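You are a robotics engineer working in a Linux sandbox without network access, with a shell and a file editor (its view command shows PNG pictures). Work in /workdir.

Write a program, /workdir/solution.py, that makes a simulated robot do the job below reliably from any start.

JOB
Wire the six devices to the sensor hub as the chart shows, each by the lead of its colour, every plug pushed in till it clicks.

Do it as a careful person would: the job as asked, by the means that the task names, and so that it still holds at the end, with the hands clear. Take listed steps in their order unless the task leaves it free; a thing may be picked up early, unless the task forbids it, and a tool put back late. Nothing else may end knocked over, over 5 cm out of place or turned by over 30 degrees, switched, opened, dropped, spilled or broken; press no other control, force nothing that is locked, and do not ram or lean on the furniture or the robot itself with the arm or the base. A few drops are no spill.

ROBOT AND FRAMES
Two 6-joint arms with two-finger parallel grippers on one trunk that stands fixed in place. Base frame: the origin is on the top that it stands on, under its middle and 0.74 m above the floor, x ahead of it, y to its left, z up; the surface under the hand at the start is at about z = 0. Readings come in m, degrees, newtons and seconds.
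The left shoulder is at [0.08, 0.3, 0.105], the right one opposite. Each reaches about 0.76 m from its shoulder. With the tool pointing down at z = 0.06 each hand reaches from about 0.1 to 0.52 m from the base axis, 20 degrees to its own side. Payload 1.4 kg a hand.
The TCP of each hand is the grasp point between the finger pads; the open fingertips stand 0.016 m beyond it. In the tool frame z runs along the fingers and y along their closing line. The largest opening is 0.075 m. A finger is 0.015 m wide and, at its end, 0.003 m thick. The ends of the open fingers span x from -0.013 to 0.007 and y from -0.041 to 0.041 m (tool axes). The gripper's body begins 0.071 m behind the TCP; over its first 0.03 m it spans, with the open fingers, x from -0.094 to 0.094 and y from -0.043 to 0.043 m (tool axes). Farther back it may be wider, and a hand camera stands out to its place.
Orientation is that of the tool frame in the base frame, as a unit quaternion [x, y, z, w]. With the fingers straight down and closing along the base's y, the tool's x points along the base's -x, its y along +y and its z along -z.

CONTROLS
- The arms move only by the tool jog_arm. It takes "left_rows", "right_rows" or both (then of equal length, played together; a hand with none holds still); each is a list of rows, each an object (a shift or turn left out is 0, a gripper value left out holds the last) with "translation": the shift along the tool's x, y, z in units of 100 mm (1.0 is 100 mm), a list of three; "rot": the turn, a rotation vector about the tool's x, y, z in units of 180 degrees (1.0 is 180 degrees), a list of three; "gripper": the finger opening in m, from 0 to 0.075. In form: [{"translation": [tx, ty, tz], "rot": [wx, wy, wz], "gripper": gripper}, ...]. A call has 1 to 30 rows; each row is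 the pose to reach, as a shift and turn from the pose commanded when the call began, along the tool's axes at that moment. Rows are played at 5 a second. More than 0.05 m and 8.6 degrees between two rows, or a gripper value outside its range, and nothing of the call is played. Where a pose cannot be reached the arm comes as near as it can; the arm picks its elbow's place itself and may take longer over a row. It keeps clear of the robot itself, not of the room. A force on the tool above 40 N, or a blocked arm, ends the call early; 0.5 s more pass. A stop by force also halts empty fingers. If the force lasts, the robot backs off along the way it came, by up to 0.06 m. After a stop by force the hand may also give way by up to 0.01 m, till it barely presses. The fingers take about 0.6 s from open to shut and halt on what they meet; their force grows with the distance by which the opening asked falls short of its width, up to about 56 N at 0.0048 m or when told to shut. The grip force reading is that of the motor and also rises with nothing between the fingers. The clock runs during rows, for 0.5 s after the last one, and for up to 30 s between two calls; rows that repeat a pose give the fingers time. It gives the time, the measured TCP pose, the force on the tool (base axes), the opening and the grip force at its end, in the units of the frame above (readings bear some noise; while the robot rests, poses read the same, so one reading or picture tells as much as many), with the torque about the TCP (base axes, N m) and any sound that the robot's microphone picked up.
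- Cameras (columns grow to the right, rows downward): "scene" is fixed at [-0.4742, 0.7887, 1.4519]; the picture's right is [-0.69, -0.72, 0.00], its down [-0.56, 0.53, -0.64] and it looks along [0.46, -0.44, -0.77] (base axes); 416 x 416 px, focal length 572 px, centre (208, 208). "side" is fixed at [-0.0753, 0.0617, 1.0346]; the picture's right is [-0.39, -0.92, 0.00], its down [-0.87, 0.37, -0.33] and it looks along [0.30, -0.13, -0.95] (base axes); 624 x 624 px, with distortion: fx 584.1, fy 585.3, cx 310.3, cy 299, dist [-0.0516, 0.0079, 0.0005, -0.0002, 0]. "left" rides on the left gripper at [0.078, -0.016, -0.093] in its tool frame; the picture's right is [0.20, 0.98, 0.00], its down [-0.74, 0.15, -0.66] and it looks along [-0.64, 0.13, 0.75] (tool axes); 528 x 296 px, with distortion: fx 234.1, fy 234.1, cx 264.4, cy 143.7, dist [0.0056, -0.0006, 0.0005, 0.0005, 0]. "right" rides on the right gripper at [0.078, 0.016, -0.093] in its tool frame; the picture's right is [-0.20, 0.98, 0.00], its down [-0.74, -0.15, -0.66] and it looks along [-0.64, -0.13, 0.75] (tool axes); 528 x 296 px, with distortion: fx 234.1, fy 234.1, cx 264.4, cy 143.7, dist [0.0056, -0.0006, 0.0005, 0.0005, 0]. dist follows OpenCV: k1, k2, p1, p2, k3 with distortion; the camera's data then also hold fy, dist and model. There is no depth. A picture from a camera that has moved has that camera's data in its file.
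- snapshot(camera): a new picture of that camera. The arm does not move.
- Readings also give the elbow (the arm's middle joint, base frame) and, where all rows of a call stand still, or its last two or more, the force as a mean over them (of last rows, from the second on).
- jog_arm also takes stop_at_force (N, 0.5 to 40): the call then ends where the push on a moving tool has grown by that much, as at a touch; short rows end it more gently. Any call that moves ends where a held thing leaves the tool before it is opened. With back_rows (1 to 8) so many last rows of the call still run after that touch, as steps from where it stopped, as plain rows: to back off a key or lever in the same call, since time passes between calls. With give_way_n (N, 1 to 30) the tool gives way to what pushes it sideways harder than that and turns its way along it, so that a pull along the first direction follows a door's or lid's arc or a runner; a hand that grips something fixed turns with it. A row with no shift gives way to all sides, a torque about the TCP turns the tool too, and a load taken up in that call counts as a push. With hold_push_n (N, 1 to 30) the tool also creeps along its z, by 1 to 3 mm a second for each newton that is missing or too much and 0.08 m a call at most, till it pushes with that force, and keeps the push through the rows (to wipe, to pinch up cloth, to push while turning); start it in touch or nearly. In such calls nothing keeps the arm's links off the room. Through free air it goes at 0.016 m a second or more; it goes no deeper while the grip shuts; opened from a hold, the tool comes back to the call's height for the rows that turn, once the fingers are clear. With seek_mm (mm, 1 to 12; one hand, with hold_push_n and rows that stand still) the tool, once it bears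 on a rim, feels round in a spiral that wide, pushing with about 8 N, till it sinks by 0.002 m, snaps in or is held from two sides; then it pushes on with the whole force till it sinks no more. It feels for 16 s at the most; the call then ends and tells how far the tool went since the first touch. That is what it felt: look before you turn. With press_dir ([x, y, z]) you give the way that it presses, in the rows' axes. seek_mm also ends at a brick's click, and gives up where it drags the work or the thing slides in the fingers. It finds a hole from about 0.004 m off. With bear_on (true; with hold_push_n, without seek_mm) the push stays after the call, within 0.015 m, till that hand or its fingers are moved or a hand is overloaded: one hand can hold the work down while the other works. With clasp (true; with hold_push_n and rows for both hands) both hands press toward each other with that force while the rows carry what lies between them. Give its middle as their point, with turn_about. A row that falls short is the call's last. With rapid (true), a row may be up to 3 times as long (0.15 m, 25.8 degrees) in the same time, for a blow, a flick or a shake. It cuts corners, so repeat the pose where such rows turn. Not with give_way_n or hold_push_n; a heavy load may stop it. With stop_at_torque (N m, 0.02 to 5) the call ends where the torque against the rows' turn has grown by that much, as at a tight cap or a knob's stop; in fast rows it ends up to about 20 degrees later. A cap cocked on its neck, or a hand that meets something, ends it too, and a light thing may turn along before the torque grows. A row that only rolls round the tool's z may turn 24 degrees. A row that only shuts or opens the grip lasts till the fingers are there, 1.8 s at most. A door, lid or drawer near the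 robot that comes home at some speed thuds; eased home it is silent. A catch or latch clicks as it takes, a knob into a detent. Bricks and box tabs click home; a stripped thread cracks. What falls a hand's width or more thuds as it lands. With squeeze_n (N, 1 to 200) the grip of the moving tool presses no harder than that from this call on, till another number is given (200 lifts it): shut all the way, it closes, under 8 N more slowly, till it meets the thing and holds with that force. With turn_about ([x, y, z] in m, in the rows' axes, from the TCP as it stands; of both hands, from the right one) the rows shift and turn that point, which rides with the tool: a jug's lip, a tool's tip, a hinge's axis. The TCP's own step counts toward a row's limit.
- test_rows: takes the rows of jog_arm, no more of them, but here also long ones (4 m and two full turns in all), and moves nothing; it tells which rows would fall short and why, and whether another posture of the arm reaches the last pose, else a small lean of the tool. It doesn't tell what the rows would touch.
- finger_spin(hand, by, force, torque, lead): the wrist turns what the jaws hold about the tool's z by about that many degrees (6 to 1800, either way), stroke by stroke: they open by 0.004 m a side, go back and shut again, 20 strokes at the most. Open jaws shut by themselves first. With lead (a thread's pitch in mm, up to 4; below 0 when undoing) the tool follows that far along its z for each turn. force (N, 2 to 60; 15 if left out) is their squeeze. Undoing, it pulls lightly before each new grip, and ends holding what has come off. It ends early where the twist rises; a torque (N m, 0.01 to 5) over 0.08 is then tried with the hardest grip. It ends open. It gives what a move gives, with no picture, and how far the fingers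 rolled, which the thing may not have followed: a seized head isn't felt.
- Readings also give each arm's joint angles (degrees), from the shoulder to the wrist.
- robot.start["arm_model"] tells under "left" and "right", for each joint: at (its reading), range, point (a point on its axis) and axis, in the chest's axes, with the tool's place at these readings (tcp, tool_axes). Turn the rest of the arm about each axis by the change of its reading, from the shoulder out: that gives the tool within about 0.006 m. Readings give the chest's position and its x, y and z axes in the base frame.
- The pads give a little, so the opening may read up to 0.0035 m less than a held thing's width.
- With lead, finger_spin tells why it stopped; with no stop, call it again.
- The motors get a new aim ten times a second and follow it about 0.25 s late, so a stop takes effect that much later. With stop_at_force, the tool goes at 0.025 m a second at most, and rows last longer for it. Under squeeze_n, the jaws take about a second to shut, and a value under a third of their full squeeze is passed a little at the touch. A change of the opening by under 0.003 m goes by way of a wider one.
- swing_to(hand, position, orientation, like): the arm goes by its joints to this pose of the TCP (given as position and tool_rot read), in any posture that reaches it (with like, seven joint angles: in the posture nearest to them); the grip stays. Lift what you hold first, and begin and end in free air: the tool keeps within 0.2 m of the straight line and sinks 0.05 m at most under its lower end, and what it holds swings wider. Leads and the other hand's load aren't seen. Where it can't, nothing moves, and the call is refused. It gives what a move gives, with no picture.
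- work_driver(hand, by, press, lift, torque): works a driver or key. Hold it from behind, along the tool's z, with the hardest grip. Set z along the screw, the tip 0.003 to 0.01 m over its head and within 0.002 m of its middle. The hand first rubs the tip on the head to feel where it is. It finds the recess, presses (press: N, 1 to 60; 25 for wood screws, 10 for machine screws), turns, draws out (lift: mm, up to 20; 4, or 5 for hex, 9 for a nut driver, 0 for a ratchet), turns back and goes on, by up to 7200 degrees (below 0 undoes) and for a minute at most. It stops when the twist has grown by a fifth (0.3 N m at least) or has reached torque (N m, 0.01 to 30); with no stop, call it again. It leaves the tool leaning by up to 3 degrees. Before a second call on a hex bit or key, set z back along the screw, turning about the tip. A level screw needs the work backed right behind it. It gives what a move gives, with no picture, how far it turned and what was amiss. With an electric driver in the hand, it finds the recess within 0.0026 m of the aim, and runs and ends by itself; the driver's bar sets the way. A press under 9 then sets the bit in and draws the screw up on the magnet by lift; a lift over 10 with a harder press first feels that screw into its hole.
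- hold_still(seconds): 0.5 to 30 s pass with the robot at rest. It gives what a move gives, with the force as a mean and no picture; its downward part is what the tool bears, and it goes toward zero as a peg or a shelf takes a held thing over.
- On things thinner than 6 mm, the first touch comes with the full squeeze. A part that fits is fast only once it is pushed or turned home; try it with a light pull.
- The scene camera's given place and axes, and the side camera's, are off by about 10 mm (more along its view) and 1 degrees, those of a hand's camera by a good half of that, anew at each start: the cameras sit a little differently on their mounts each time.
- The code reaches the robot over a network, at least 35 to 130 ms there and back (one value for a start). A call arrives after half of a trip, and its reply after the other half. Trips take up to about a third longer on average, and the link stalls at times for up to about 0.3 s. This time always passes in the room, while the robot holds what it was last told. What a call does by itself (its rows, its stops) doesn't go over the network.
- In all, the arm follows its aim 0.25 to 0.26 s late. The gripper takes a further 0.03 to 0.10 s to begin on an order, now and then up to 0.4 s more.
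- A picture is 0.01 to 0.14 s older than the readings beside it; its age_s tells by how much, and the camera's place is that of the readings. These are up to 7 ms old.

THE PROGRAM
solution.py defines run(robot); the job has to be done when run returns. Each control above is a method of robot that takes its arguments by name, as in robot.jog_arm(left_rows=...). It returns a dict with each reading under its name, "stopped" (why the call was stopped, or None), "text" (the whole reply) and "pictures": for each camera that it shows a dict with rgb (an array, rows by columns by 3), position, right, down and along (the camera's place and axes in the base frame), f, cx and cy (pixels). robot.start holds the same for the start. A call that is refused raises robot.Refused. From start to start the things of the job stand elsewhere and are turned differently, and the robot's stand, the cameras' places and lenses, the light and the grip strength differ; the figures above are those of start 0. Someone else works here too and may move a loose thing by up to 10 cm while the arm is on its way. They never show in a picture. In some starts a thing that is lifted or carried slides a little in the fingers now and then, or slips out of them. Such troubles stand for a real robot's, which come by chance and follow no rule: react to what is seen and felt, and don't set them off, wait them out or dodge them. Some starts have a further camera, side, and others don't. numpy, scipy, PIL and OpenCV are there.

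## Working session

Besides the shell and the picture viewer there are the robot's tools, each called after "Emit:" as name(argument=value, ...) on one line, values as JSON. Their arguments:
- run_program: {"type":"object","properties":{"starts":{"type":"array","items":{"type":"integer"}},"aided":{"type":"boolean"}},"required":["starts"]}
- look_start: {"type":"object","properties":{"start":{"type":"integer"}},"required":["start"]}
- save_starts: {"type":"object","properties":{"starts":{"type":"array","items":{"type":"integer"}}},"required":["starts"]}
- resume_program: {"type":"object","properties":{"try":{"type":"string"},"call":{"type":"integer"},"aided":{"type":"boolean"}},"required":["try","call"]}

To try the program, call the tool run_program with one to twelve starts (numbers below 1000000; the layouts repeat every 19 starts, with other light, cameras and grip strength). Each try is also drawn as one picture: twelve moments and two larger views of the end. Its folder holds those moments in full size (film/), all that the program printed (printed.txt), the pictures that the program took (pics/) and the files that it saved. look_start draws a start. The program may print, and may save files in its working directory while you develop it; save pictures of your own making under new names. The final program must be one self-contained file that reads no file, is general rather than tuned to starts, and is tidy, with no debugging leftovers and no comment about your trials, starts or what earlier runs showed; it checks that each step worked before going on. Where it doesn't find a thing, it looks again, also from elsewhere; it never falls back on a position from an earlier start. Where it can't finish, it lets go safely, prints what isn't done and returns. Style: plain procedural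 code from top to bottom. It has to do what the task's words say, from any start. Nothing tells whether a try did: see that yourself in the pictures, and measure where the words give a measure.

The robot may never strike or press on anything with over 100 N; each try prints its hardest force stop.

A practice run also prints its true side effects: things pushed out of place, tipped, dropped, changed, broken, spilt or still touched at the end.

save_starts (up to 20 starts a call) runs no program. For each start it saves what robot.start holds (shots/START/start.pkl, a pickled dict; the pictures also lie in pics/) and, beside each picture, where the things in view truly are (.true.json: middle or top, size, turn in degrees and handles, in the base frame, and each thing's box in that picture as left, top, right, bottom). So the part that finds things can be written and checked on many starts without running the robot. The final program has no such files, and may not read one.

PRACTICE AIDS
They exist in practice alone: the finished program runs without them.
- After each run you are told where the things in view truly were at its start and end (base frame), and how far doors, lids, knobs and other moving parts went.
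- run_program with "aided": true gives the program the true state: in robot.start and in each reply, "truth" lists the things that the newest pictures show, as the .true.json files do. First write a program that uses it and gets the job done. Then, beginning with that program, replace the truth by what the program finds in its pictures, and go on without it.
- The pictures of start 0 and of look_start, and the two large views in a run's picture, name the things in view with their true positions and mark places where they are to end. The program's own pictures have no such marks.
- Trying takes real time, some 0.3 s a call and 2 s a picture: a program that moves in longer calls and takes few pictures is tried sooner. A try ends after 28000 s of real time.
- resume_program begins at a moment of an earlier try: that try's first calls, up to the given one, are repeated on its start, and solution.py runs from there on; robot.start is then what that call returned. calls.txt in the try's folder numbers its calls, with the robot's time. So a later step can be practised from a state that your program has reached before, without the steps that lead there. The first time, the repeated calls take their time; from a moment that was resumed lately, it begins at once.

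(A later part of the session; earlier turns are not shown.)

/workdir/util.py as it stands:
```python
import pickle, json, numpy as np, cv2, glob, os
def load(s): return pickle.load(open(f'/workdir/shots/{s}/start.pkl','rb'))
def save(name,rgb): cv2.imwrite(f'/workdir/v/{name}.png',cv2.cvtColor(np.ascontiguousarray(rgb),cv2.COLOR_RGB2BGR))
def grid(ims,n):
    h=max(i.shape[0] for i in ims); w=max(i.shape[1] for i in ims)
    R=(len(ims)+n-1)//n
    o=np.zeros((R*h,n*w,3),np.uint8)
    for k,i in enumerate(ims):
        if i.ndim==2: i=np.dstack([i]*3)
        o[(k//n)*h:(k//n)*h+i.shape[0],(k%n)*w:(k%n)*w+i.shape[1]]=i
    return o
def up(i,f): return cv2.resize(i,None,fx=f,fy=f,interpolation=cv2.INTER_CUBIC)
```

View /workdir/v/side2.png

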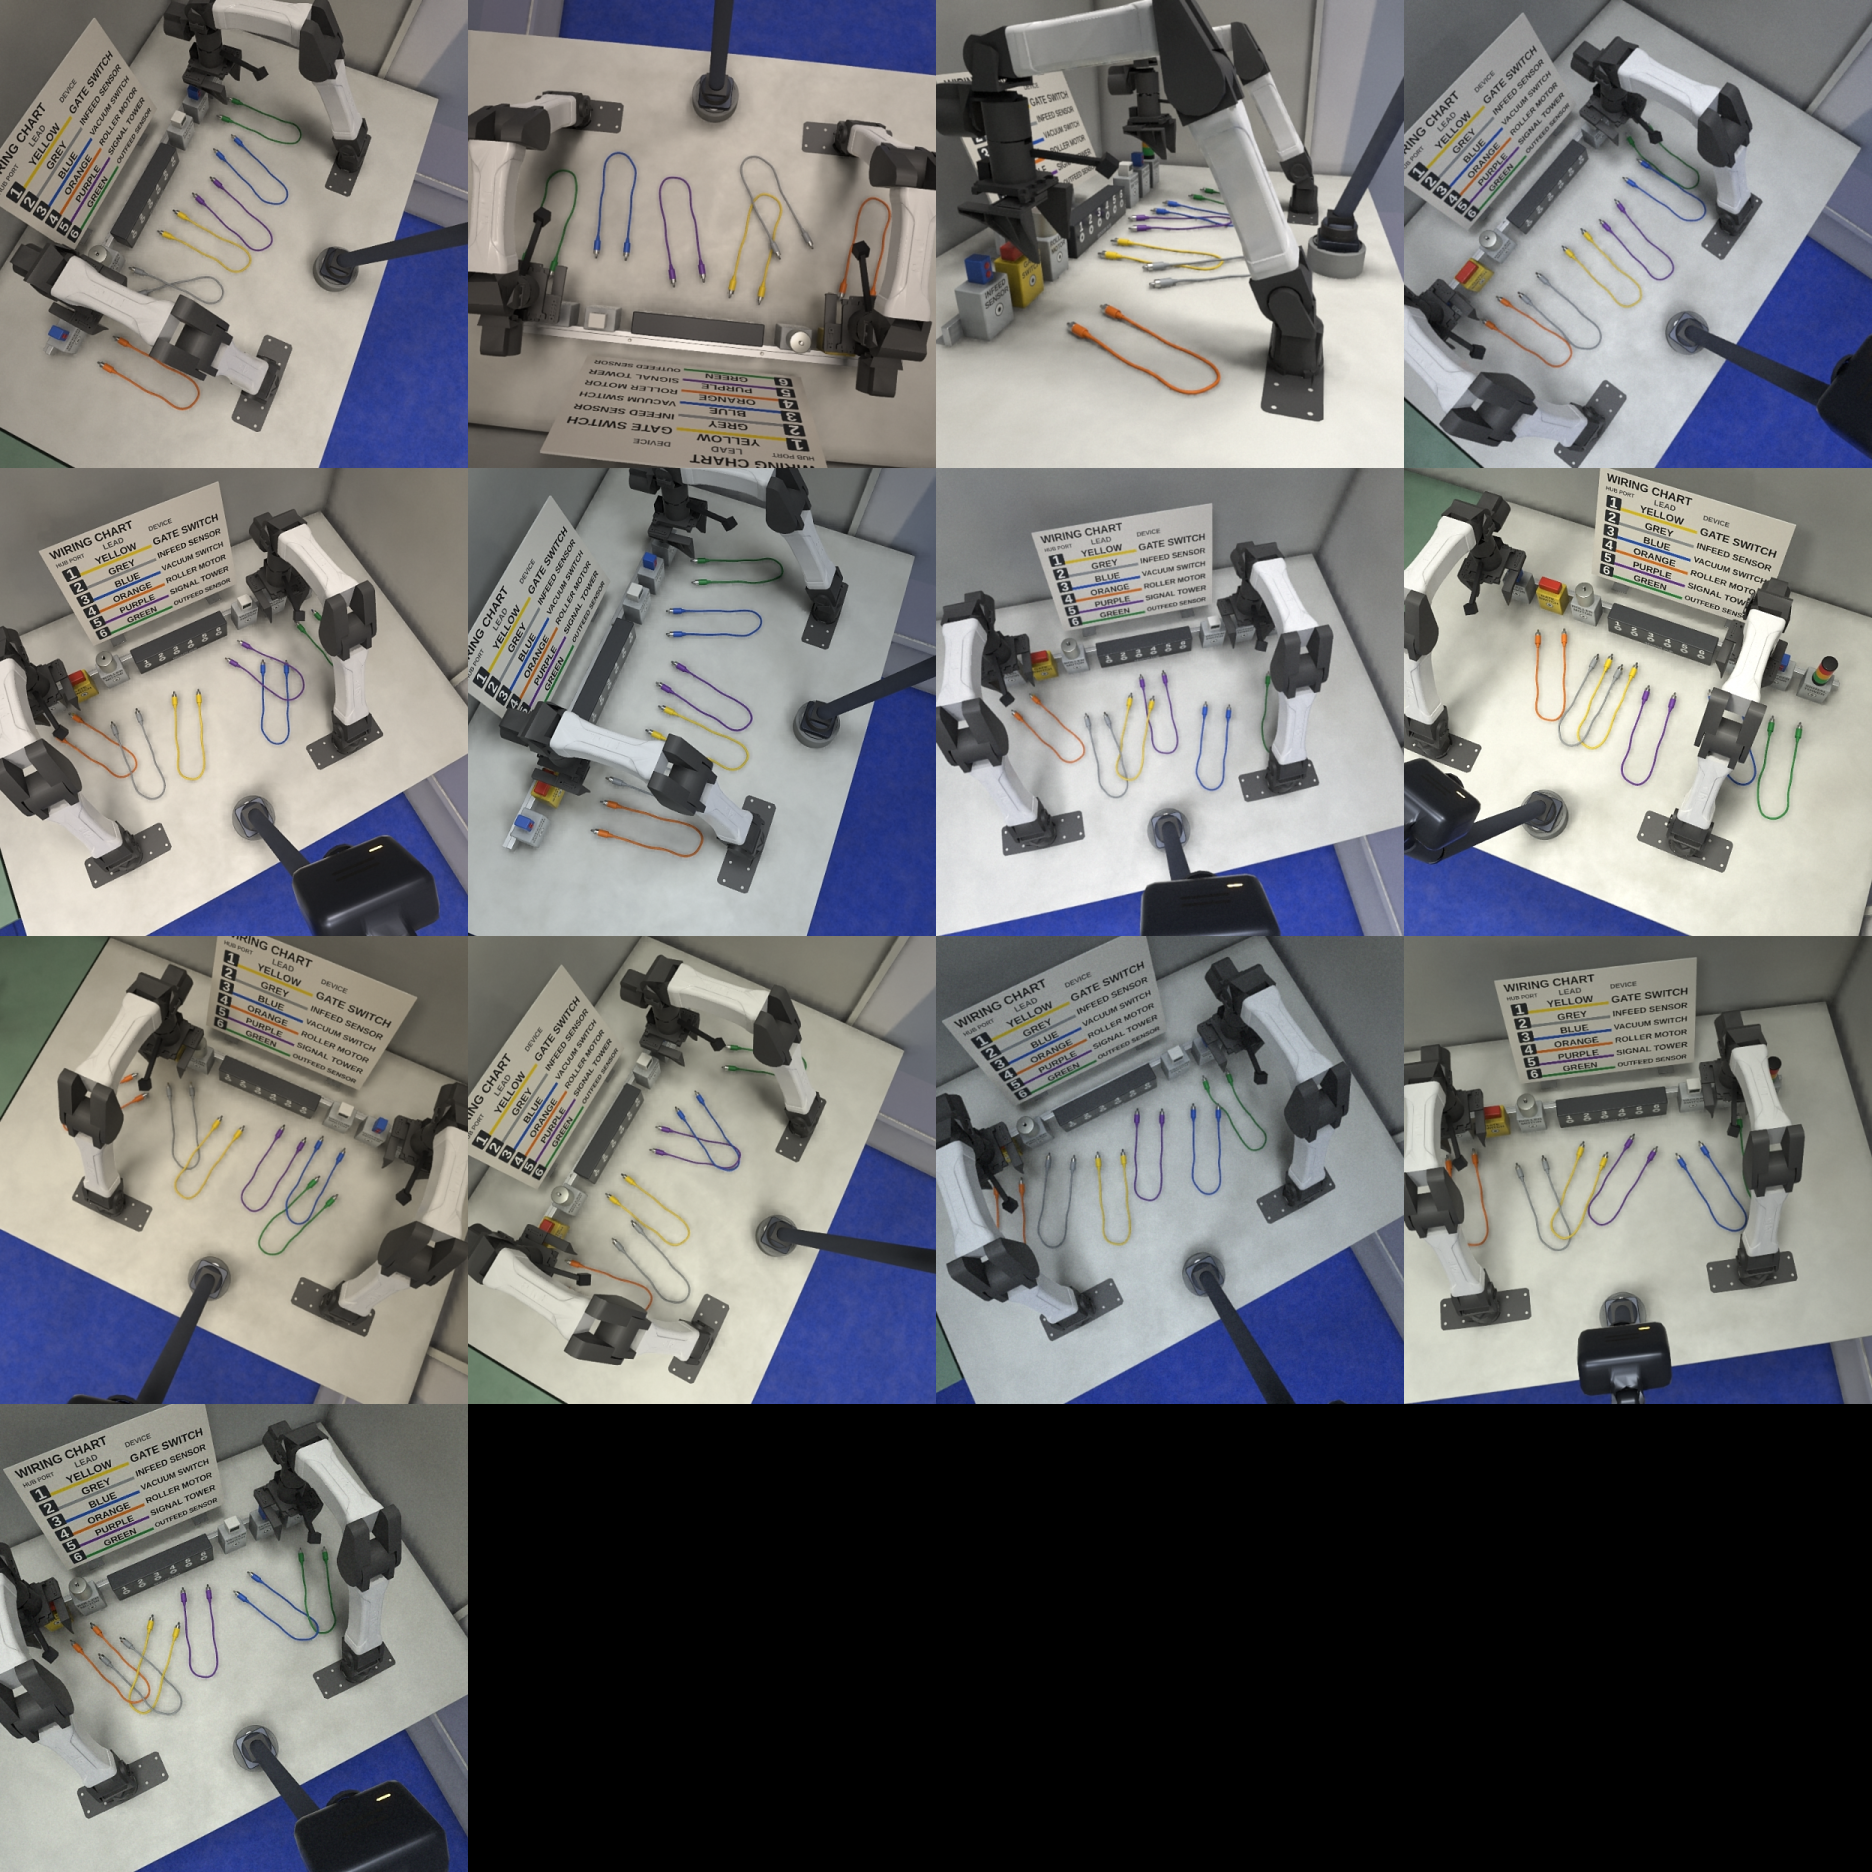

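View /workdir/v/hands.png

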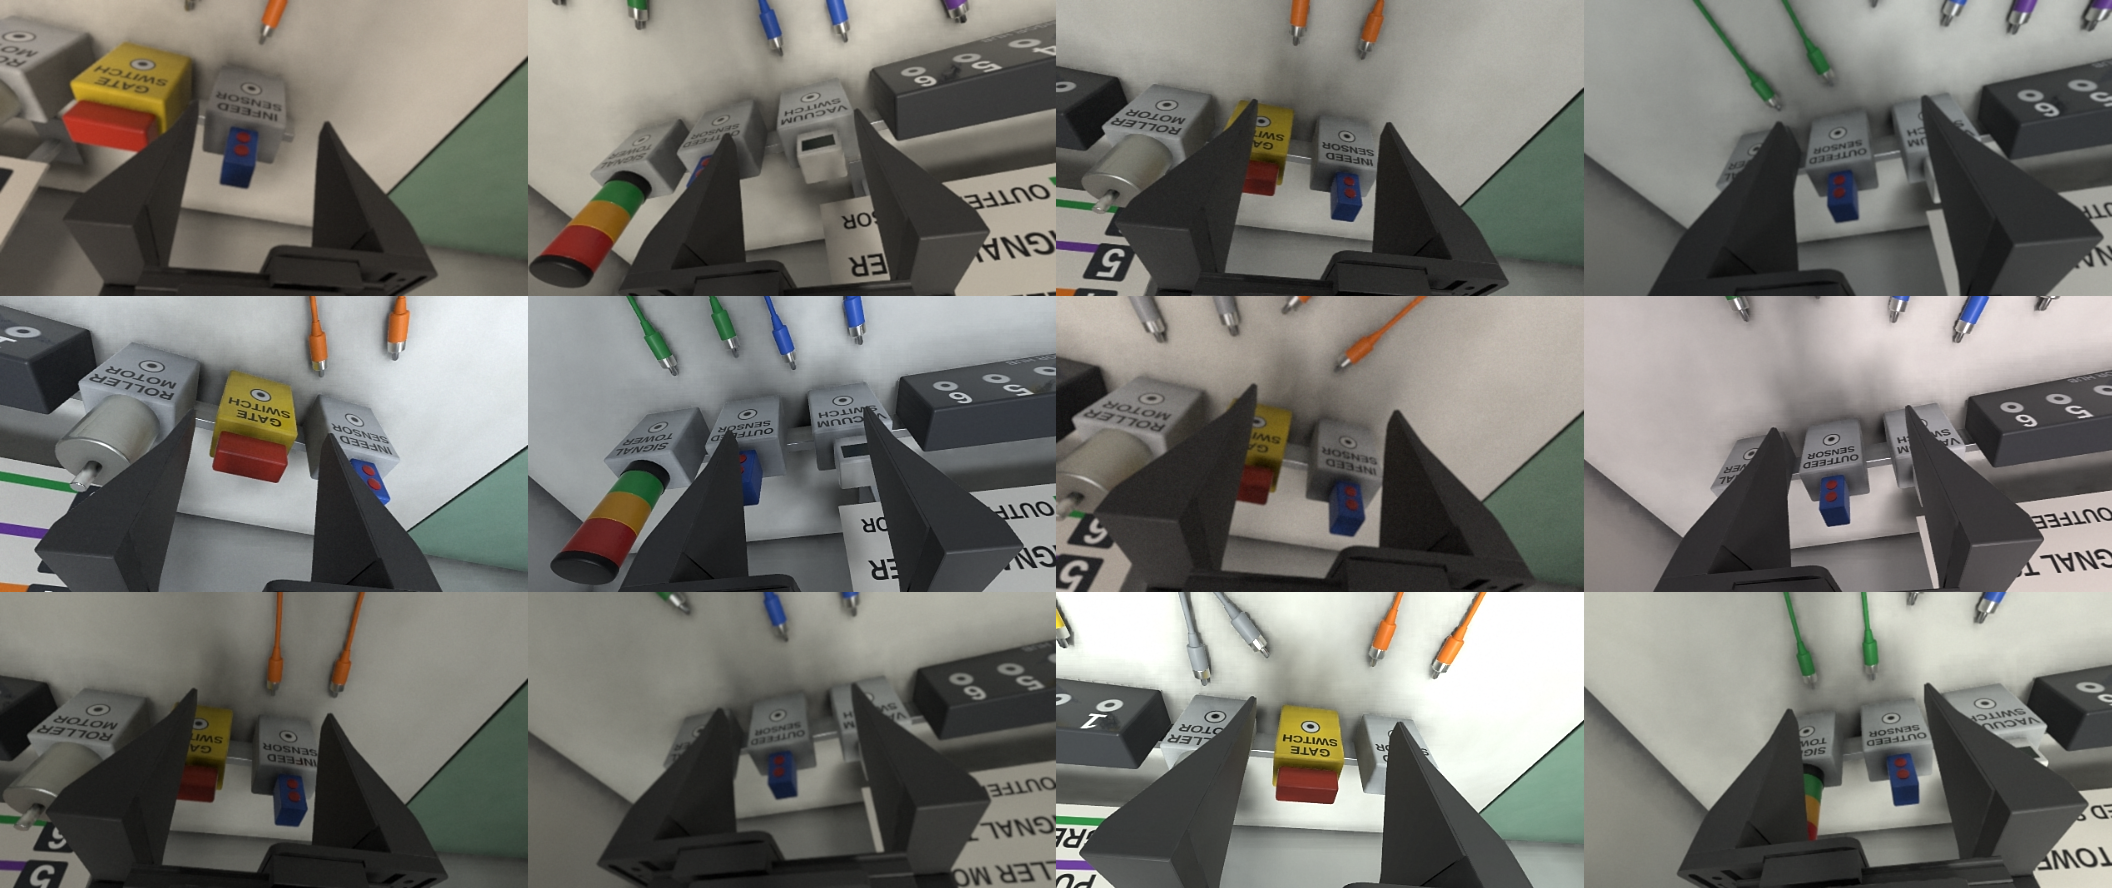

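```bash
cd /workdir; python3 -c "
from util import *
a=load(3)['pictures']['left']['rgb']; b=load(6)['pictures']['left']['rgb']; c=load(8)['pictures']['side']['rgb']; d=load(0)['pictures']['right']['rgb']
save('z',grid([up(a[:200,100:440],2.5),up(b[:200,100:440],2.5),up(c[250:450,0:340],2.5),up(d[:200,188:],2.5)],2))
"
```

```text
(no output)
```

View /workdir/v/z.png

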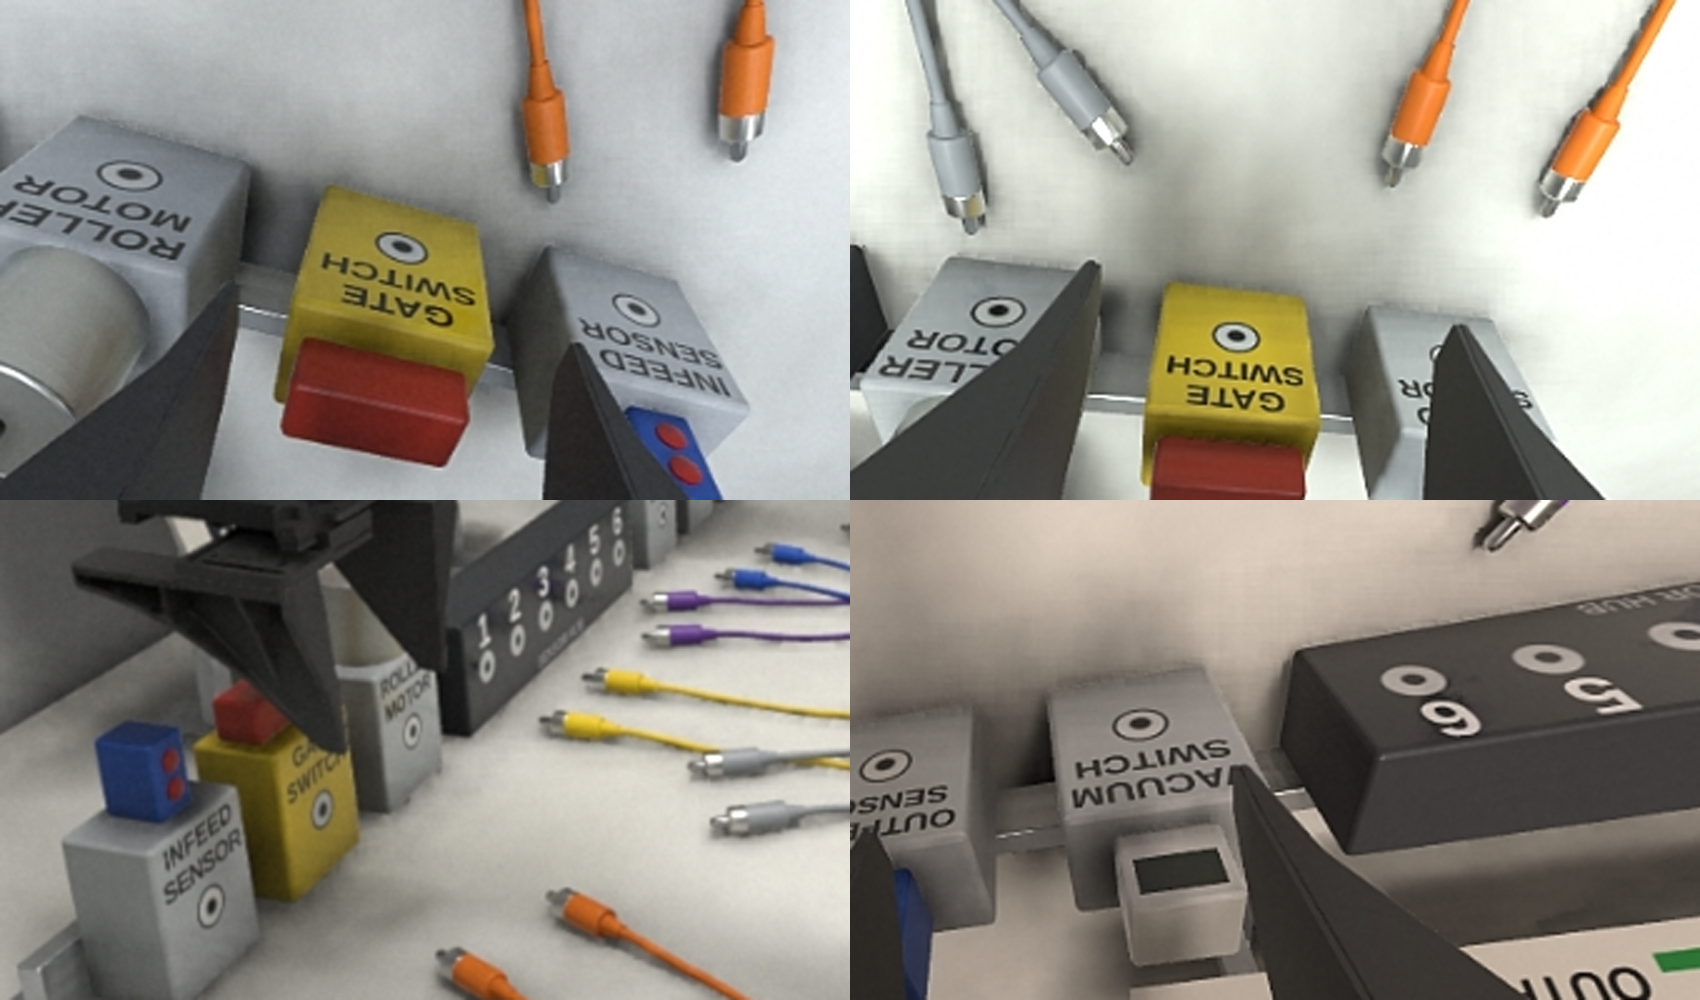

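```bash
cd /workdir; cat > kin.py <<'E'
import numpy as np
from scipy.spatial.transform import Rotation as Rot
from scipy.optimize import least_squares
IDX=[0,1,3,4,5,6]
def fk(m,q,chest=np.array([0,0,0.105]),pts=False):
    R=np.eye(3); t=np.zeros(3); P=[]
    for i in IDX:
        a=np.array(m['axis'][i]); a=a/np.linalg.norm(a); p=np.array(m['point'][i])
        P.append(R@p+t+chest)
        Ri=Rot.from_rotvec(a*np.radians(q[i]-m['at'][i])).as_matrix()
        t=R@(p-Ri@p)+t; R=R@Ri
    T=np.array(m['tool_axes']).T
    if pts: return R@np.array(m['tcp'])+t+chest, R@T, P
    return R@np.array(m['tcp'])+t+chest, R@T
def ik(m,p,R,q0=None):
    q=np.array(m['at'] if q0 is None else q0,float)
    lo=np.array([m['range'][i][0] for i in IDX]); hi=np.array([m['range'][i][1] for i in IDX])
    def f(x):
        q[IDX]=x; a,B=fk(m,q)
        return np.r_[(a-p)*1000,np.degrees(Rot.from_matrix(B@R.T).as_rotvec())*3]
    r=least_squares(f,np.clip(q[IDX],lo+1e-3,hi-1e-3),bounds=(lo,hi))
    q[IDX]=r.x
    return q,np.linalg.norm(r.fun)
DOWN=np.diag([-1.,1,-1])
def ori(yaw,tilt,roll=0):
    return Rot.from_euler('ZXY',[yaw,roll,-tilt],degrees=True).as_matrix()@DOWN
E
python3 -c "
from kin import *; from util import *
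np.set_printoptions(precision=3,suppress=True,linewidth=150)
m=load(0)['arm_model']['left']
print(ori(0,30))
for p in [(0.45,0.36,0.04),(0.50,0.36,0.04),(0.45,0.05,0.04),(0.50,0.0,0.04),(0.50,-0.11,0.04),(0.35,0.0,0.02),(0.28,0.2,0.02),(0.2,0.3,0.02)]:
  for t,r in ((10,0),(20,0),(30,0),(20,-20),(30,-20)):
    q,e=ik(m,np.array(p),ori(0,t,r)); print(p,t,r,q.round(0),round(e,1))
"
cat > solution.py <<'E'
import numpy as np, pickle, time
from scipy.spatial.transform import Rotation as Rot
DOWN=np.diag([-1.,1,-1])
def ori(yaw,tilt,roll=0):
    return Rot.from_euler('ZXY',[yaw,roll,-tilt],degrees=True).as_matrix()@DOWN
def run(robot):
    log=[]
    def rec(tag,r):
        log.append((tag,r)); print('==',tag,time.time()%1000,list(r['pictures']),r['stopped']); print(r['text'] if len(log)<6 else '')
        return r
    cmd={h:(np.array(robot.start[h+'_position']),Rot.from_quat(robot.start[h+'_tool_rot']).as_matrix()) for h in('left','right')}
    rec('start',robot.start)
    def go(h,p,R,g=None,step=0.03,**kw):
        p0,R0=cmd[h]; p=np.array(p,float)
        d=R0.T@(p-p0); w=Rot.from_matrix(R0.T@R).as_rotvec()
        n=int(max(2,np.ceil(np.linalg.norm(d)/step),np.ceil(np.degrees(np.linalg.norm(w))/6)))
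        rows=[dict(translation=list(d*k/n*10),rot=list(w*k/n/np.pi)) for k in range(1,n+1)]
        if g is not None:
            for r in rows: r['gripper']=g
        r=rec('go',robot.jog_arm(**{h+'_rows':rows},**kw)); cmd[h]=(p,R)
        Rm=Rot.from_quat(r[h+'_tool_rot']).as_matrix()
        print(h,'cmd',p,'err mm',np.round((np.array(r[h+'_position'])-p)*1e3,1),'deg',np.round(np.degrees(Rot.from_matrix(Rm@R.T).as_rotvec()),1),r[h+'_ft_force'],r['clock'])
        return r
    def snap(c): return rec('snap '+c,robot.snapshot(camera=c))
    print(robot.test_rows(left_rows=[dict(translation=[-3,0,0])]))
    go('left',(0.30,0.28,0.16),ori(0,0)); snap('left')
    rec('hold',robot.hold_still(seconds=1))
    go('right',(0.30,-0.28,0.16),ori(0,0)); snap('right')
    for h,s in(('left',1),('right',-1)):
        for y in (0.3,0.15,0.03):
            go(h,(0.27,s*y,0.15),ori(0,-5)); snap(h)
        for y in (0.03,0.15,0.3):
            go(h,(0.36,s*y,0.08),ori(0,25)); snap(h)
        go(h,(0.36,s*0.3,0.08),ori(0,25),g=0.014); rec('hold',robot.hold_still(seconds=1)); snap(h)
        go(h,(0.36,s*0.3,0.08),ori(0,25),g=0.0); rec('hold',robot.hold_still(seconds=1)); snap(h)
        snap('side')
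        go(h,(0.3,s*0.3,0.16),ori(0,0),g=0.075)
    go('left',(0.33,0.06,0.12),ori(0,0),g=0.03)
    go('right',(0.33,-0.17,0.10),ori(75,25),g=0.075); snap('right')
    go('left',(0.33,0.06,0.12),ori(0,0),g=0.014);rec('hold',robot.hold_still(seconds=1)); snap('right'); snap('side')
    pickle.dump(log,open('log.pkl','wb'))
E
```

```text
[[-0.866  0.     0.5  ]
 [ 0.     1.     0.   ]
 [-0.5    0.    -0.866]]
(0.45, 0.36, 0.04) 10 0 [-8. 29.  0. 86. 55. 89. -8.] 0.0
(0.45, 0.36, 0.04) 20 0 [ -9.  20.   0. 100.  40.  87.  -9.] 0.0
(0.45, 0.36, 0.04) 30 0 [-10.  13.   0. 112.  25.  85.  -9.] 0.0
(0.45, 0.36, 0.04) 20 -20 [-18.  25.   0.  95.  45.  66. -11.] 0.0
(0.45, 0.36, 0.04) 30 -20 [-19.  17.   0. 108.  29.  64.  -7.] 0.0
(0.5, 0.36, 0.04) 10 0 [-8. 41.  0. 67. 62. 89. -7.] 0.0
(0.5, 0.36, 0.04) 20 0 [-8. 31.  0. 84. 45. 87. -8.] 0.0
(0.5, 0.36, 0.04) 30 0 [-9. 23.  0. 99. 29. 86. -7.] 0.0
(0.5, 0.36, 0.04) 20 -20 [-16.  36.   0.  79.  50.  66.  -9.] 0.0
(0.5, 0.36, 0.04) 30 -20 [-16.  27.   0.  95.  32.  65.  -5.] 0.0
(0.45, 0.05, 0.04) 10 0 [32. 47.  0. 57. 67. 95. 31.] 0.0
(0.45, 0.05, 0.04) 20 0 [ 34.  37.   0.  74.  52. 101.  32.] 0.0
(0.45, 0.05, 0.04) 30 0 [ 36.  30.   0.  88.  37. 107.  32.] 0.0
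(0.45, 0.05, 0.04) 20 -20 [27. 28.  0. 92. 33. 83. 32.] 0.0
(0.45, 0.05, 0.04) 30 -20 [ 29.  22.   0. 104.  19.  89.  35.] 0.0
(0.5, 0.0, 0.04) 10 0 [33. 70.  0. 14. 83. 95. 33.] 16.6
(0.5, 0.0, 0.04) 20 0 [ 35.  61.   0.  31.  71. 101.  34.] 0.0
(0.5, 0.0, 0.04) 30 0 [ 37.  47.   0.  59.  49. 108.  33.] 0.0
(0.5, 0.0, 0.04) 20 -20 [30. 44.  0. 66. 43. 84. 35.] 0.0
(0.5, 0.0, 0.04) 30 -20 [32. 36.  0. 82. 27. 91. 37.] 0.0
(0.5, -0.11, 0.04) 10 0 [42. 72.  0. 14. 72. 97. 42.] 54.3
(0.5, -0.11, 0.04) 20 0 [ 44.  72.   0.  14.  70. 104.  41.] 36.3
(0.5, -0.11, 0.04) 30 0 [ 46.  72.   0.  14.  67. 111.  41.] 18.4
(0.5, -0.11, 0.04) 20 -20 [40. 72.  0. 14. 65. 88. 44.] 3.2
(0.5, -0.11, 0.04) 30 -20 [42. 55.  0. 50. 41. 96. 45.] 0.0
(0.35, 0.0, 0.02) 10 0 [45. 35.  0. 81. 56. 97. 44.] 0.0
(0.35, 0.0, 0.02) 20 0 [ 48.  29.   0.  92.  46. 105.  46.] 0.0
(0.35, 0.0, 0.02) 30 0 [ 51.  24.   0. 101.  35. 113.  47.] 0.0
(0.35, 0.0, 0.02) 20 -20 [ 41.  18.   0. 111.  23.  89.  45.] 0.0
(0.35, 0.0, 0.02) 30 -20 [ 45.  14.   0. 119.  12.  98.  48.] 0.0
(0.28, 0.2, 0.02) 10 0 [ 23.  -1.   0. 130.  43.  94.  23.] 0.0
(0.28, 0.2, 0.02) 20 0 [ 26. -10.   0. 138.  34.  99.  25.] 0.0
(0.28, 0.2, 0.02) 30 0 [ 30. -18.   0. 146.  25. 104.  26.] 0.0
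(0.28, 0.2, 0.02) 20 -20 [ 11. -15.   0. 145.  26.  76.  18.] 0.0
(0.28, 0.2, 0.02) 30 -20 [ 14. -24.   0. 154.  16.  80.  22.] 0.0
(0.2, 0.3, 0.02) 10 0 [ -0. -27.   0. 148.  49.  90.  -0.] 0.0
(0.2, 0.3, 0.02) 20 0 [ -0. -40.   0. 154.  45.  90.  -0.] 0.0
(0.2, 0.3, 0.02) 30 0 [ -0. -54.   0. 160.  44.  90.  -0.] 0.0
(0.2, 0.3, 0.02) 20 -20 [-25. -31.   0. 153.  47.  64. -19.] 0.0
(0.2, 0.3, 0.02) 30 -20 [-31. -43.   0. 159.  45.  59. -20.] 0.0
```

Emit:
run_program(starts=[8], aided=true)

```text
start 8: the program ran to its end; ended at 52 s after 53 calls; force stops 0; side effects: none; picture: runs/002_start8/film.png
truly, at the start (base frame, m): grey lead middle [0.19, 0.064, 0.004]; grey plug middle [0.282, 0.151, 0.007], turned -60.0 degrees; grey plug middle [0.313, 0.095, 0.007], turned -63.0 degrees; yellow lead middle [0.29, 0.042, 0.003]; yellow plug middle [0.412, 0.073, 0.007], turned -91.0 degrees; yellow plug middle [0.412, 0.009, 0.007], turned -91.0 degrees; orange lead middle [0.234, 0.338, 0.003]; orange plug middle [0.359, 0.316, 0.007], turned -114.0 degrees; orange plug middle [0.332, 0.258, 0.007], turned -114.0 degrees; blue lead middle [0.265, -0.192, 0.004]; blue plug middle [0.391, -0.184, 0.008], turned -98.0 degrees; blue plug middle [0.379, -0.245, 0.007], turned -101.0 degrees; green lead middle [0.203, -0.311, 0.003]; green plug middle [0.33, -0.313, 0.007], turned -106.0 degrees; green plug middle [0.312, -0.375, 0.007], turned -106.0 degrees; purple lead middle [0.299, -0.145, 0.004]
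truly, at the end (base frame, m): grey lead middle [0.19, 0.064, 0.004]; grey plug middle [0.282, 0.151, 0.007], turned -60.0 degrees; grey plug middle [0.313, 0.095, 0.007], turned -63.0 degrees; yellow lead middle [0.29, 0.042, 0.003]; yellow plug middle [0.412, 0.073, 0.007], turned -91.0 degrees; yellow plug middle [0.412, 0.009, 0.007], turned -91.0 degrees; orange lead middle [0.234, 0.338, 0.003]; orange plug middle [0.359, 0.316, 0.007], turned -114.0 degrees; orange plug middle [0.332, 0.258, 0.007], turned -114.0 degrees; blue lead middle [0.265, -0.192, 0.004]; blue plug middle [0.391, -0.184, 0.008], turned -98.0 degrees; blue plug middle [0.379, -0.245, 0.007], turned -101.0 degrees; green lead middle [0.203, -0.311, 0.003]; green plug middle [0.33, -0.313, 0.007], turned -106.0 degrees; green plug middle [0.312, -0.375, 0.007], turned -106.0 degrees; purple lead middle [0.299, -0.145, 0.004]
791 [] None

== snap left 410.9287805557251 ['left'] None

== snap side 412.3675467967987 ['side'] None

== go 413.205424785614 [] None

left cmd [0.3  0.3  0.16] err mm [ 1.8 11.1 -5.1] deg [-0.7 -1.1  0.6] [-2.0, -0.1, -1.9] 23.5
== go 413.99502635002136 [] None

right cmd [ 0.27 -0.3   0.15] err mm [ 2.1  2.2 -0.2] deg [ 0.3 -0.4 -0.6] [2.2, 0.1, 0.2] 24.6
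== snap right 414.6641116142273 ['right'] None

== go 415.92281341552734 [] None

right cmd [ 0.27 -0.15  0.15] err mm [ 0.6 -2.8 -0.7] deg [ 0.1 -0.8  1.3] [-2.7, -1.9, -1.6] 26.6
== snap right 416.7962589263916 ['right'] None

== go 417.9913659095764 [] None

right cmd [ 0.27 -0.03  0.15] err mm [  3.6 -21.2  -0.7] deg [ 0.8 -1.4  0.7] [-3.4, -2.0, -2.7] 28.6
== snap right 418.7057740688324 ['right'] None

== go 419.7814781665802 [] None

right cmd [ 0.36 -0.03  0.08] err mm [ -3.7 -21.3  -2.6] deg [ 0.5  0.9 -0. ] [3.1, 3.4, 0.6] 30.8
== snap right 420.4261271953583 ['right'] None

== go 421.1928584575653 [] None

right cmd [ 0.36 -0.15  0.08] err mm [ -1.5 -24.9  -3.2] deg [-0.4  0.3 -1.4] [1.3, 1.7, 0.9] 32.4
== snap right 421.8756663799286 ['right'] None

== go 422.82919216156006 [] None

right cmd [ 0.36 -0.3   0.08] err mm [ -2.6 -23.4  -2.1] deg [-0.2  0.3 -1.7] [1.6, 0.3, 0.5] 34.1
== snap right 423.6811046600342 ['right'] None

== go 424.9232294559479 [] None

right cmd [ 0.36 -0.3   0.08] err mm [ -2.4 -23.2  -2.1] deg [ 0.1  0.3 -0.7] [-0.5, 0.0, -1.2] 35.7
== hold 426.1603937149048 [] None

== snap right 426.7543444633484 ['right'] None

== go 427.499507188797 [] None

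right cmd [ 0.36 -0.3   0.08] err mm [ -2.3 -23.2  -2. ] deg [ 0.1  0.3 -0.7] [-0.2, 0.0, -0.1] 38.7
== hold 428.3791935443878 [] None

== snap right 429.17277932167053 ['right'] None

== snap side 430.46737265586853 ['side'] None

== go 431.65089988708496 [] None

right cmd [ 0.3  -0.3   0.16] err mm [  5.5 -21.6  -3.2] deg [ 0.5 -2.1 -0.5] [-2.7, -0.6, -2.1] 42.3
== go 432.9092655181885 [] None

left cmd [0.33 0.06 0.12] err mm [-0.2 10.9 -1.4] deg [-1.  -0.6 -0.8] [-3.0, 2.6, -1.1] 44.7
== go 434.7566912174225 [] None

right cmd [ 0.33 -0.17  0.1 ] err mm [ -2.3 -25.7  -0.8] deg [-0.4  0.5 -1.4] [1.4, -0.3, 0.6] 48.2
== snap right 435.96766686439514 ['right'] None

== go 436.69883275032043 [] None

left cmd [0.33 0.06 0.12] err mm [-0.3 11.2 -1.7] deg [-0.8 -0.2 -0.2] [-2.7, 0.7, -2.3] 49.6
== hold 437.6964952945709 [] None

== snap right 438.84253454208374 ['right'] None

== snap side 439.88980770111084 ['side'] None
```

```bash
cd /workdir; ls runs runs/002_start8 runs/002_start8/pics | head -80; head -150 runs/002_start8/printed.txt | cut -c1-400 | grep -v '^$' | grep -v 'elbow\|chest\|^right_'; head -12 runs/002_start8/calls.txt
```

```text
runs:
002_start8

runs/002_start8:
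calls.txt
film
film.png
log.pkl
pics
printed.txt
solution.py

runs/002_start8/pics:
000_left.json
000_left.png
000_right.json
000_right.png
000_scene.json
000_scene.png
000_side.json
000_side.png
003_left.json
003_left.png
006_right.json
006_right.png
009_left.json
009_left.png
011_left.json
011_left.png
013_left.json
013_left.png
016_left.json
016_left.png
018_left.json
018_left.png
020_left.json
020_left.png
024_left.json
024_left.png
027_left.json
027_left.png
028_side.json
028_side.png
032_right.json
032_right.png
034_right.json
034_right.png
037_right.json
037_right.png
039_right.json
039_right.png
041_right.json
041_right.png
044_right.json
044_right.png
047_right.json
047_right.png
051_right.json
051_right.png
052_side.json
052_side.png
057_right.json
057_right.png
060_right.json
060_right.png
061_side.json
061_side.png
== start 390.5508620738983 ['scene', 'right', 'left', 'side'] None
clock: 0.0
left_position: [0.3994, 0.297, 0.1324]
left_tool_rot: [-0.004, 1.0, -0.003, 0.003]
left_ft_force: [-0.5, 0.2, -0.5]
left_torque: [0.01, 0.0, -0.04]
left_finger_gap: 0.075
left_grasp_force: 0.0
left_joint angles: [0.2, 24.9, 0.0, 72.4, 82.3, 89.6, 0.7]
{'stopped': None, 'text': 'left hand would fall short: row 1 (row 1: joint 4 at its end (1 is at the shoulder); short by 0.261 m and 0.0 degrees; no clear posture reaches the last pose from here)', 'left hand would fall short': 'row 1 (row 1: joint 4 at its end (1 is at the shoulder); short by 0.261 m and 0.0 degrees; no clear posture reaches the last pose from here)', 'truth': [{'name': 'grey lea
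== go 391.7776200771332 [] None
clock: 1.6
left_position: [0.302, 0.2799, 0.1596]
left_tool_rot: [0.003, 1.0, -0.004, 0.001]
left_ft_force: [2.9, 0.0, 0.7]
left_torque: [-0.04, -0.08, -0.02]
left_finger_gap: 0.075
left_grasp_force: 0.1
left_joint angles: [3.8, 3.4, 0.0, 93.2, 83.2, 89.5, 3.4]
left joints allow a turn about the tool's z of: [130.0, -120.0]
left cmd [0.3  0.28 0.16] err mm [ 2.  -0.1 -0.4] deg [-0.5 -0.1 -0.3] [2.9, 0.0, 0.7] 1.6
== snap left 392.42799973487854 ['left'] None
taken
== hold 393.3120357990265 [] None
clock: 3.3
left_position: [0.3005, 0.2797, 0.1591]
left_tool_rot: [0.003, 1.0, -0.004, 0.0]
left_ft_force: [2.5, 0.2, 1.0]
left_mean force: [3.24, 0.32, 1.57]
left_torque: [-0.04, 0.0, -0.03]
left_finger_gap: 0.075
left_grasp_force: 0.0
left_joint angles: [3.9, 3.2, 0.0, 93.5, 83.2, 89.5, 3.4]
== go 394.0411117076874 [] None
clock: 4.8
left_position: [0.3005, 0.2797, 0.1591]
left_tool_rot: [0.003, 1.0, -0.004, 0.0]
left_ft_force: [2.6, -0.2, 1.2]
left_torque: [-0.02, 0.0, -0.04]
left_finger_gap: 0.075
left_grasp_force: 0.0
left_joint angles: [3.9, 3.2, 0.0, 93.5, 83.2, 89.5, 3.4]
right joints allow a turn about the tool's z of: [120.0, -130.0]
right cmd [ 0.3  -0.28  0.16] err mm [1.7 0.2 0. ] deg [ 0.5 -0.2  0.5] [2.2, -0.8, 2.0] 4.8
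== snap right 394.5865640640259 ['right'] None
== go 395.36435079574585 [] None
left cmd [0.27 0.3  0.15] err mm [ 1.5 -1.8 -0.8] deg [-0.3 -0.3  0.6] [2.7, -1.1, 1.1] 6.0
== snap left 396.4347622394562 ['left'] None
== go 397.69652938842773 [] None
left cmd [0.27 0.15 0.15] err mm [ 0.5  2.2 -0.5] deg [-0.1 -0.4 -1.3] [-3.0, 0.7, -3.2] 8.0
== snap left 398.345876455307 ['left'] None
== go 399.5489094257355 [] None
left cmd [0.27 0.03 0.15] err mm [ 1.  13.2 -1.4] deg [-0.4 -0.8 -0.7] [-2.8, 2.5, -2.0] 9.8
== snap left 400.15099906921387 ['left'] None
== go 401.44495153427124 [] None
left cmd [0.36 0.03 0.08] err mm [-7.3 13.5 -2.4] deg [0.  1.8 0.5] [3.0, -2.9, 0.1] 11.8
== snap left 402.44000911712646 ['left'] None
== go 403.52881717681885 [] None
left cmd [0.36 0.15 0.08] err mm [-1.  12.1 -3.4] deg [0.1 0.3 1. ] [2.5, -2.5, 0.5] 13.5
== snap left 404.07068252563477 ['left'] None
== go 405.20919823646545 [] None
left cmd [0.36 0.3  0.08] err mm [-2.3 12.6 -4.9] deg [-0.   0.4  1.8] [1.9, 0.2, 0.7] 15.3
== snap left 405.80320024490356 ['left'] None
== go 406.5713326931 [] None
left cmd [0.36 0.3  0.08] err mm [-2.2 12.3 -4.8] deg [-0.1  0.   0.7] [2.2, 0.4, 0.1] 16.9
== hold 407.7651467323303 [] None
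== snap left 408.3512966632843 ['left'] None
== go 409.0786507129669 [] None
left cmd [0.36 0.3  0.08] err mm [-2.  12.3 -4.8] deg [-0.4  0.   0.7] [-2.0, 0.3, -1.8] 19.9
== hold 410.1398868560791 [] None
== snap left 410.9287805557251 ['left'] None
== snap side 412.3675467967987 ['side'] None
== go 413.205424785614 [] None
left cmd [0.3  0.3  0.16] err mm [ 1.8 11.1 -5.1] deg [-0.7 -1.1  0.6] [-2.0, -0.1, -1.9] 23.5
== go 413.99502635002136 [] None
right cmd [ 0.27 -0.3   0.15] err mm [ 2.1  2.2 -0.2] deg [ 0.3 -0.4 -0.6] [2.2, 0.1, 0.2] 24.6
== snap right 414.6641116142273 ['right'] None
== go 415.92281341552734 [] None
right cmd [ 0.27 -0.15  0.15] err mm [ 0.6 -2.8 -0.7] deg [ 0.1 -0.8  1.3] [-2.7, -1.9, -1.6] 26.6
== snap right 416.7962589263916 ['right'] None
1 0.1 s test_rows
2 1.6 s jog_arm
3 1.7 s snapshot
4 3.3 s hold_still
5 4.8 s jog_arm
6 4.9 s snapshot
7 6.0 s jog_arm
8 6.2 s snapshot
9 8.0 s jog_arm
10 8.1 s snapshot
11 9.8 s jog_arm
12 9.9 s snapshot
```

```bash
cd /workdir; python3 -c "
from util import *
L=pickle.load(open('runs/002_start8/log.pkl','rb'))
std=set(L[0][1])
for i,(t,r) in enumerate(L):
    ex={k:v for k,v in r.items() if k not in std and 'joints allow' not in k and 'mean' not in k}
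    if ex: print(i,t,ex)
print(L[10][1]['text'])
P=[p['rgb'][::-1,::-1] for t,r in L[1:] for c,p in r['pictures'].items() if c!='side']
print(len(P))
save('z',grid([P[i] for i in (0,2,3,4,5,6,7,8,9,11,12,13,14,15,17)],3))
save('z2',grid([up(P[-2],2),up(P[-1],2)],1))
"
```

```text
2 snap left {'taken': ''}
5 snap right {'taken': ''}
7 snap left {'taken': ''}
9 snap left {'taken': ''}
10 go {'left hand out of reach, approached as far as the arm can': 'row 5 (row 5: joint 4 at its end (1 is at the shoulder); short by 0.013 m and 0.0 degrees)'}
11 snap left {'taken': ''}
13 snap left {'taken': ''}
15 snap left {'taken': ''}
17 snap left {'taken': ''}
20 snap left {'taken': ''}
23 snap left {'taken': ''}
24 snap side {'taken': ''}
27 snap right {'taken': ''}
29 snap right {'taken': ''}
30 go {'right hand out of reach, approached as far as the arm can': 'row 5 (row 5: joint 4 at its end (1 is at the shoulder); short by 0.023 m and 0.0 degrees)'}
31 snap right {'taken': ''}
33 snap right {'taken': ''}
35 snap right {'taken': ''}
37 snap right {'taken': ''}
40 snap right {'taken': ''}
43 snap right {'taken': ''}
44 snap side {'taken': ''}
48 snap right {'taken': ''}
51 snap right {'taken': ''}
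52 snap side {'taken': ''}
clock: 9.8
left_position: [0.271, 0.0432, 0.1486]
left_tool_rot: [0.006, 0.999, -0.003, -0.037]
left_ft_force: [-2.8, 2.5, -2.0]
left_torque: [0.04, -0.01, -0.03]
left_finger_gap: 0.075
left_grasp_force: 0.1
left_joint angles: [43.8, 23.2, 0.0, 72.0, 87.5, 86.8, 43.1]
left_elbow: [0.15, 0.214, 0.348]
left hand out of reach, approached as far as the arm can: row 5 (row 5: joint 4 at its end (1 is at the shoulder); short by 0.013 m and 0.0 degrees)
right_position: [0.3012, -0.2797, 0.1599]
right_tool_rot: [-0.004, 1.0, 0.004, 0.002]
right_ft_force: [1.4, 0.7, 0.8]
right_torque: [0.04, -0.02, 0.03]
right_finger_gap: 0.075
right_grasp_force: 0.0
right_joint angles: [3.8, 3.2, 0.0, 93.4, 83.2, 89.5, 3.4]
right_elbow: [0.095, -0.298, 0.369]
left joints allow a turn about the tool's z of: [10.0, -70.0]
chest position: [0.0001, 0.0, 0.1051]
chest axes: [[1.0, 0.0, 0.0], [0.0, 1.0, 0.0], [0.0, 0.0, 1.0]]
20
```

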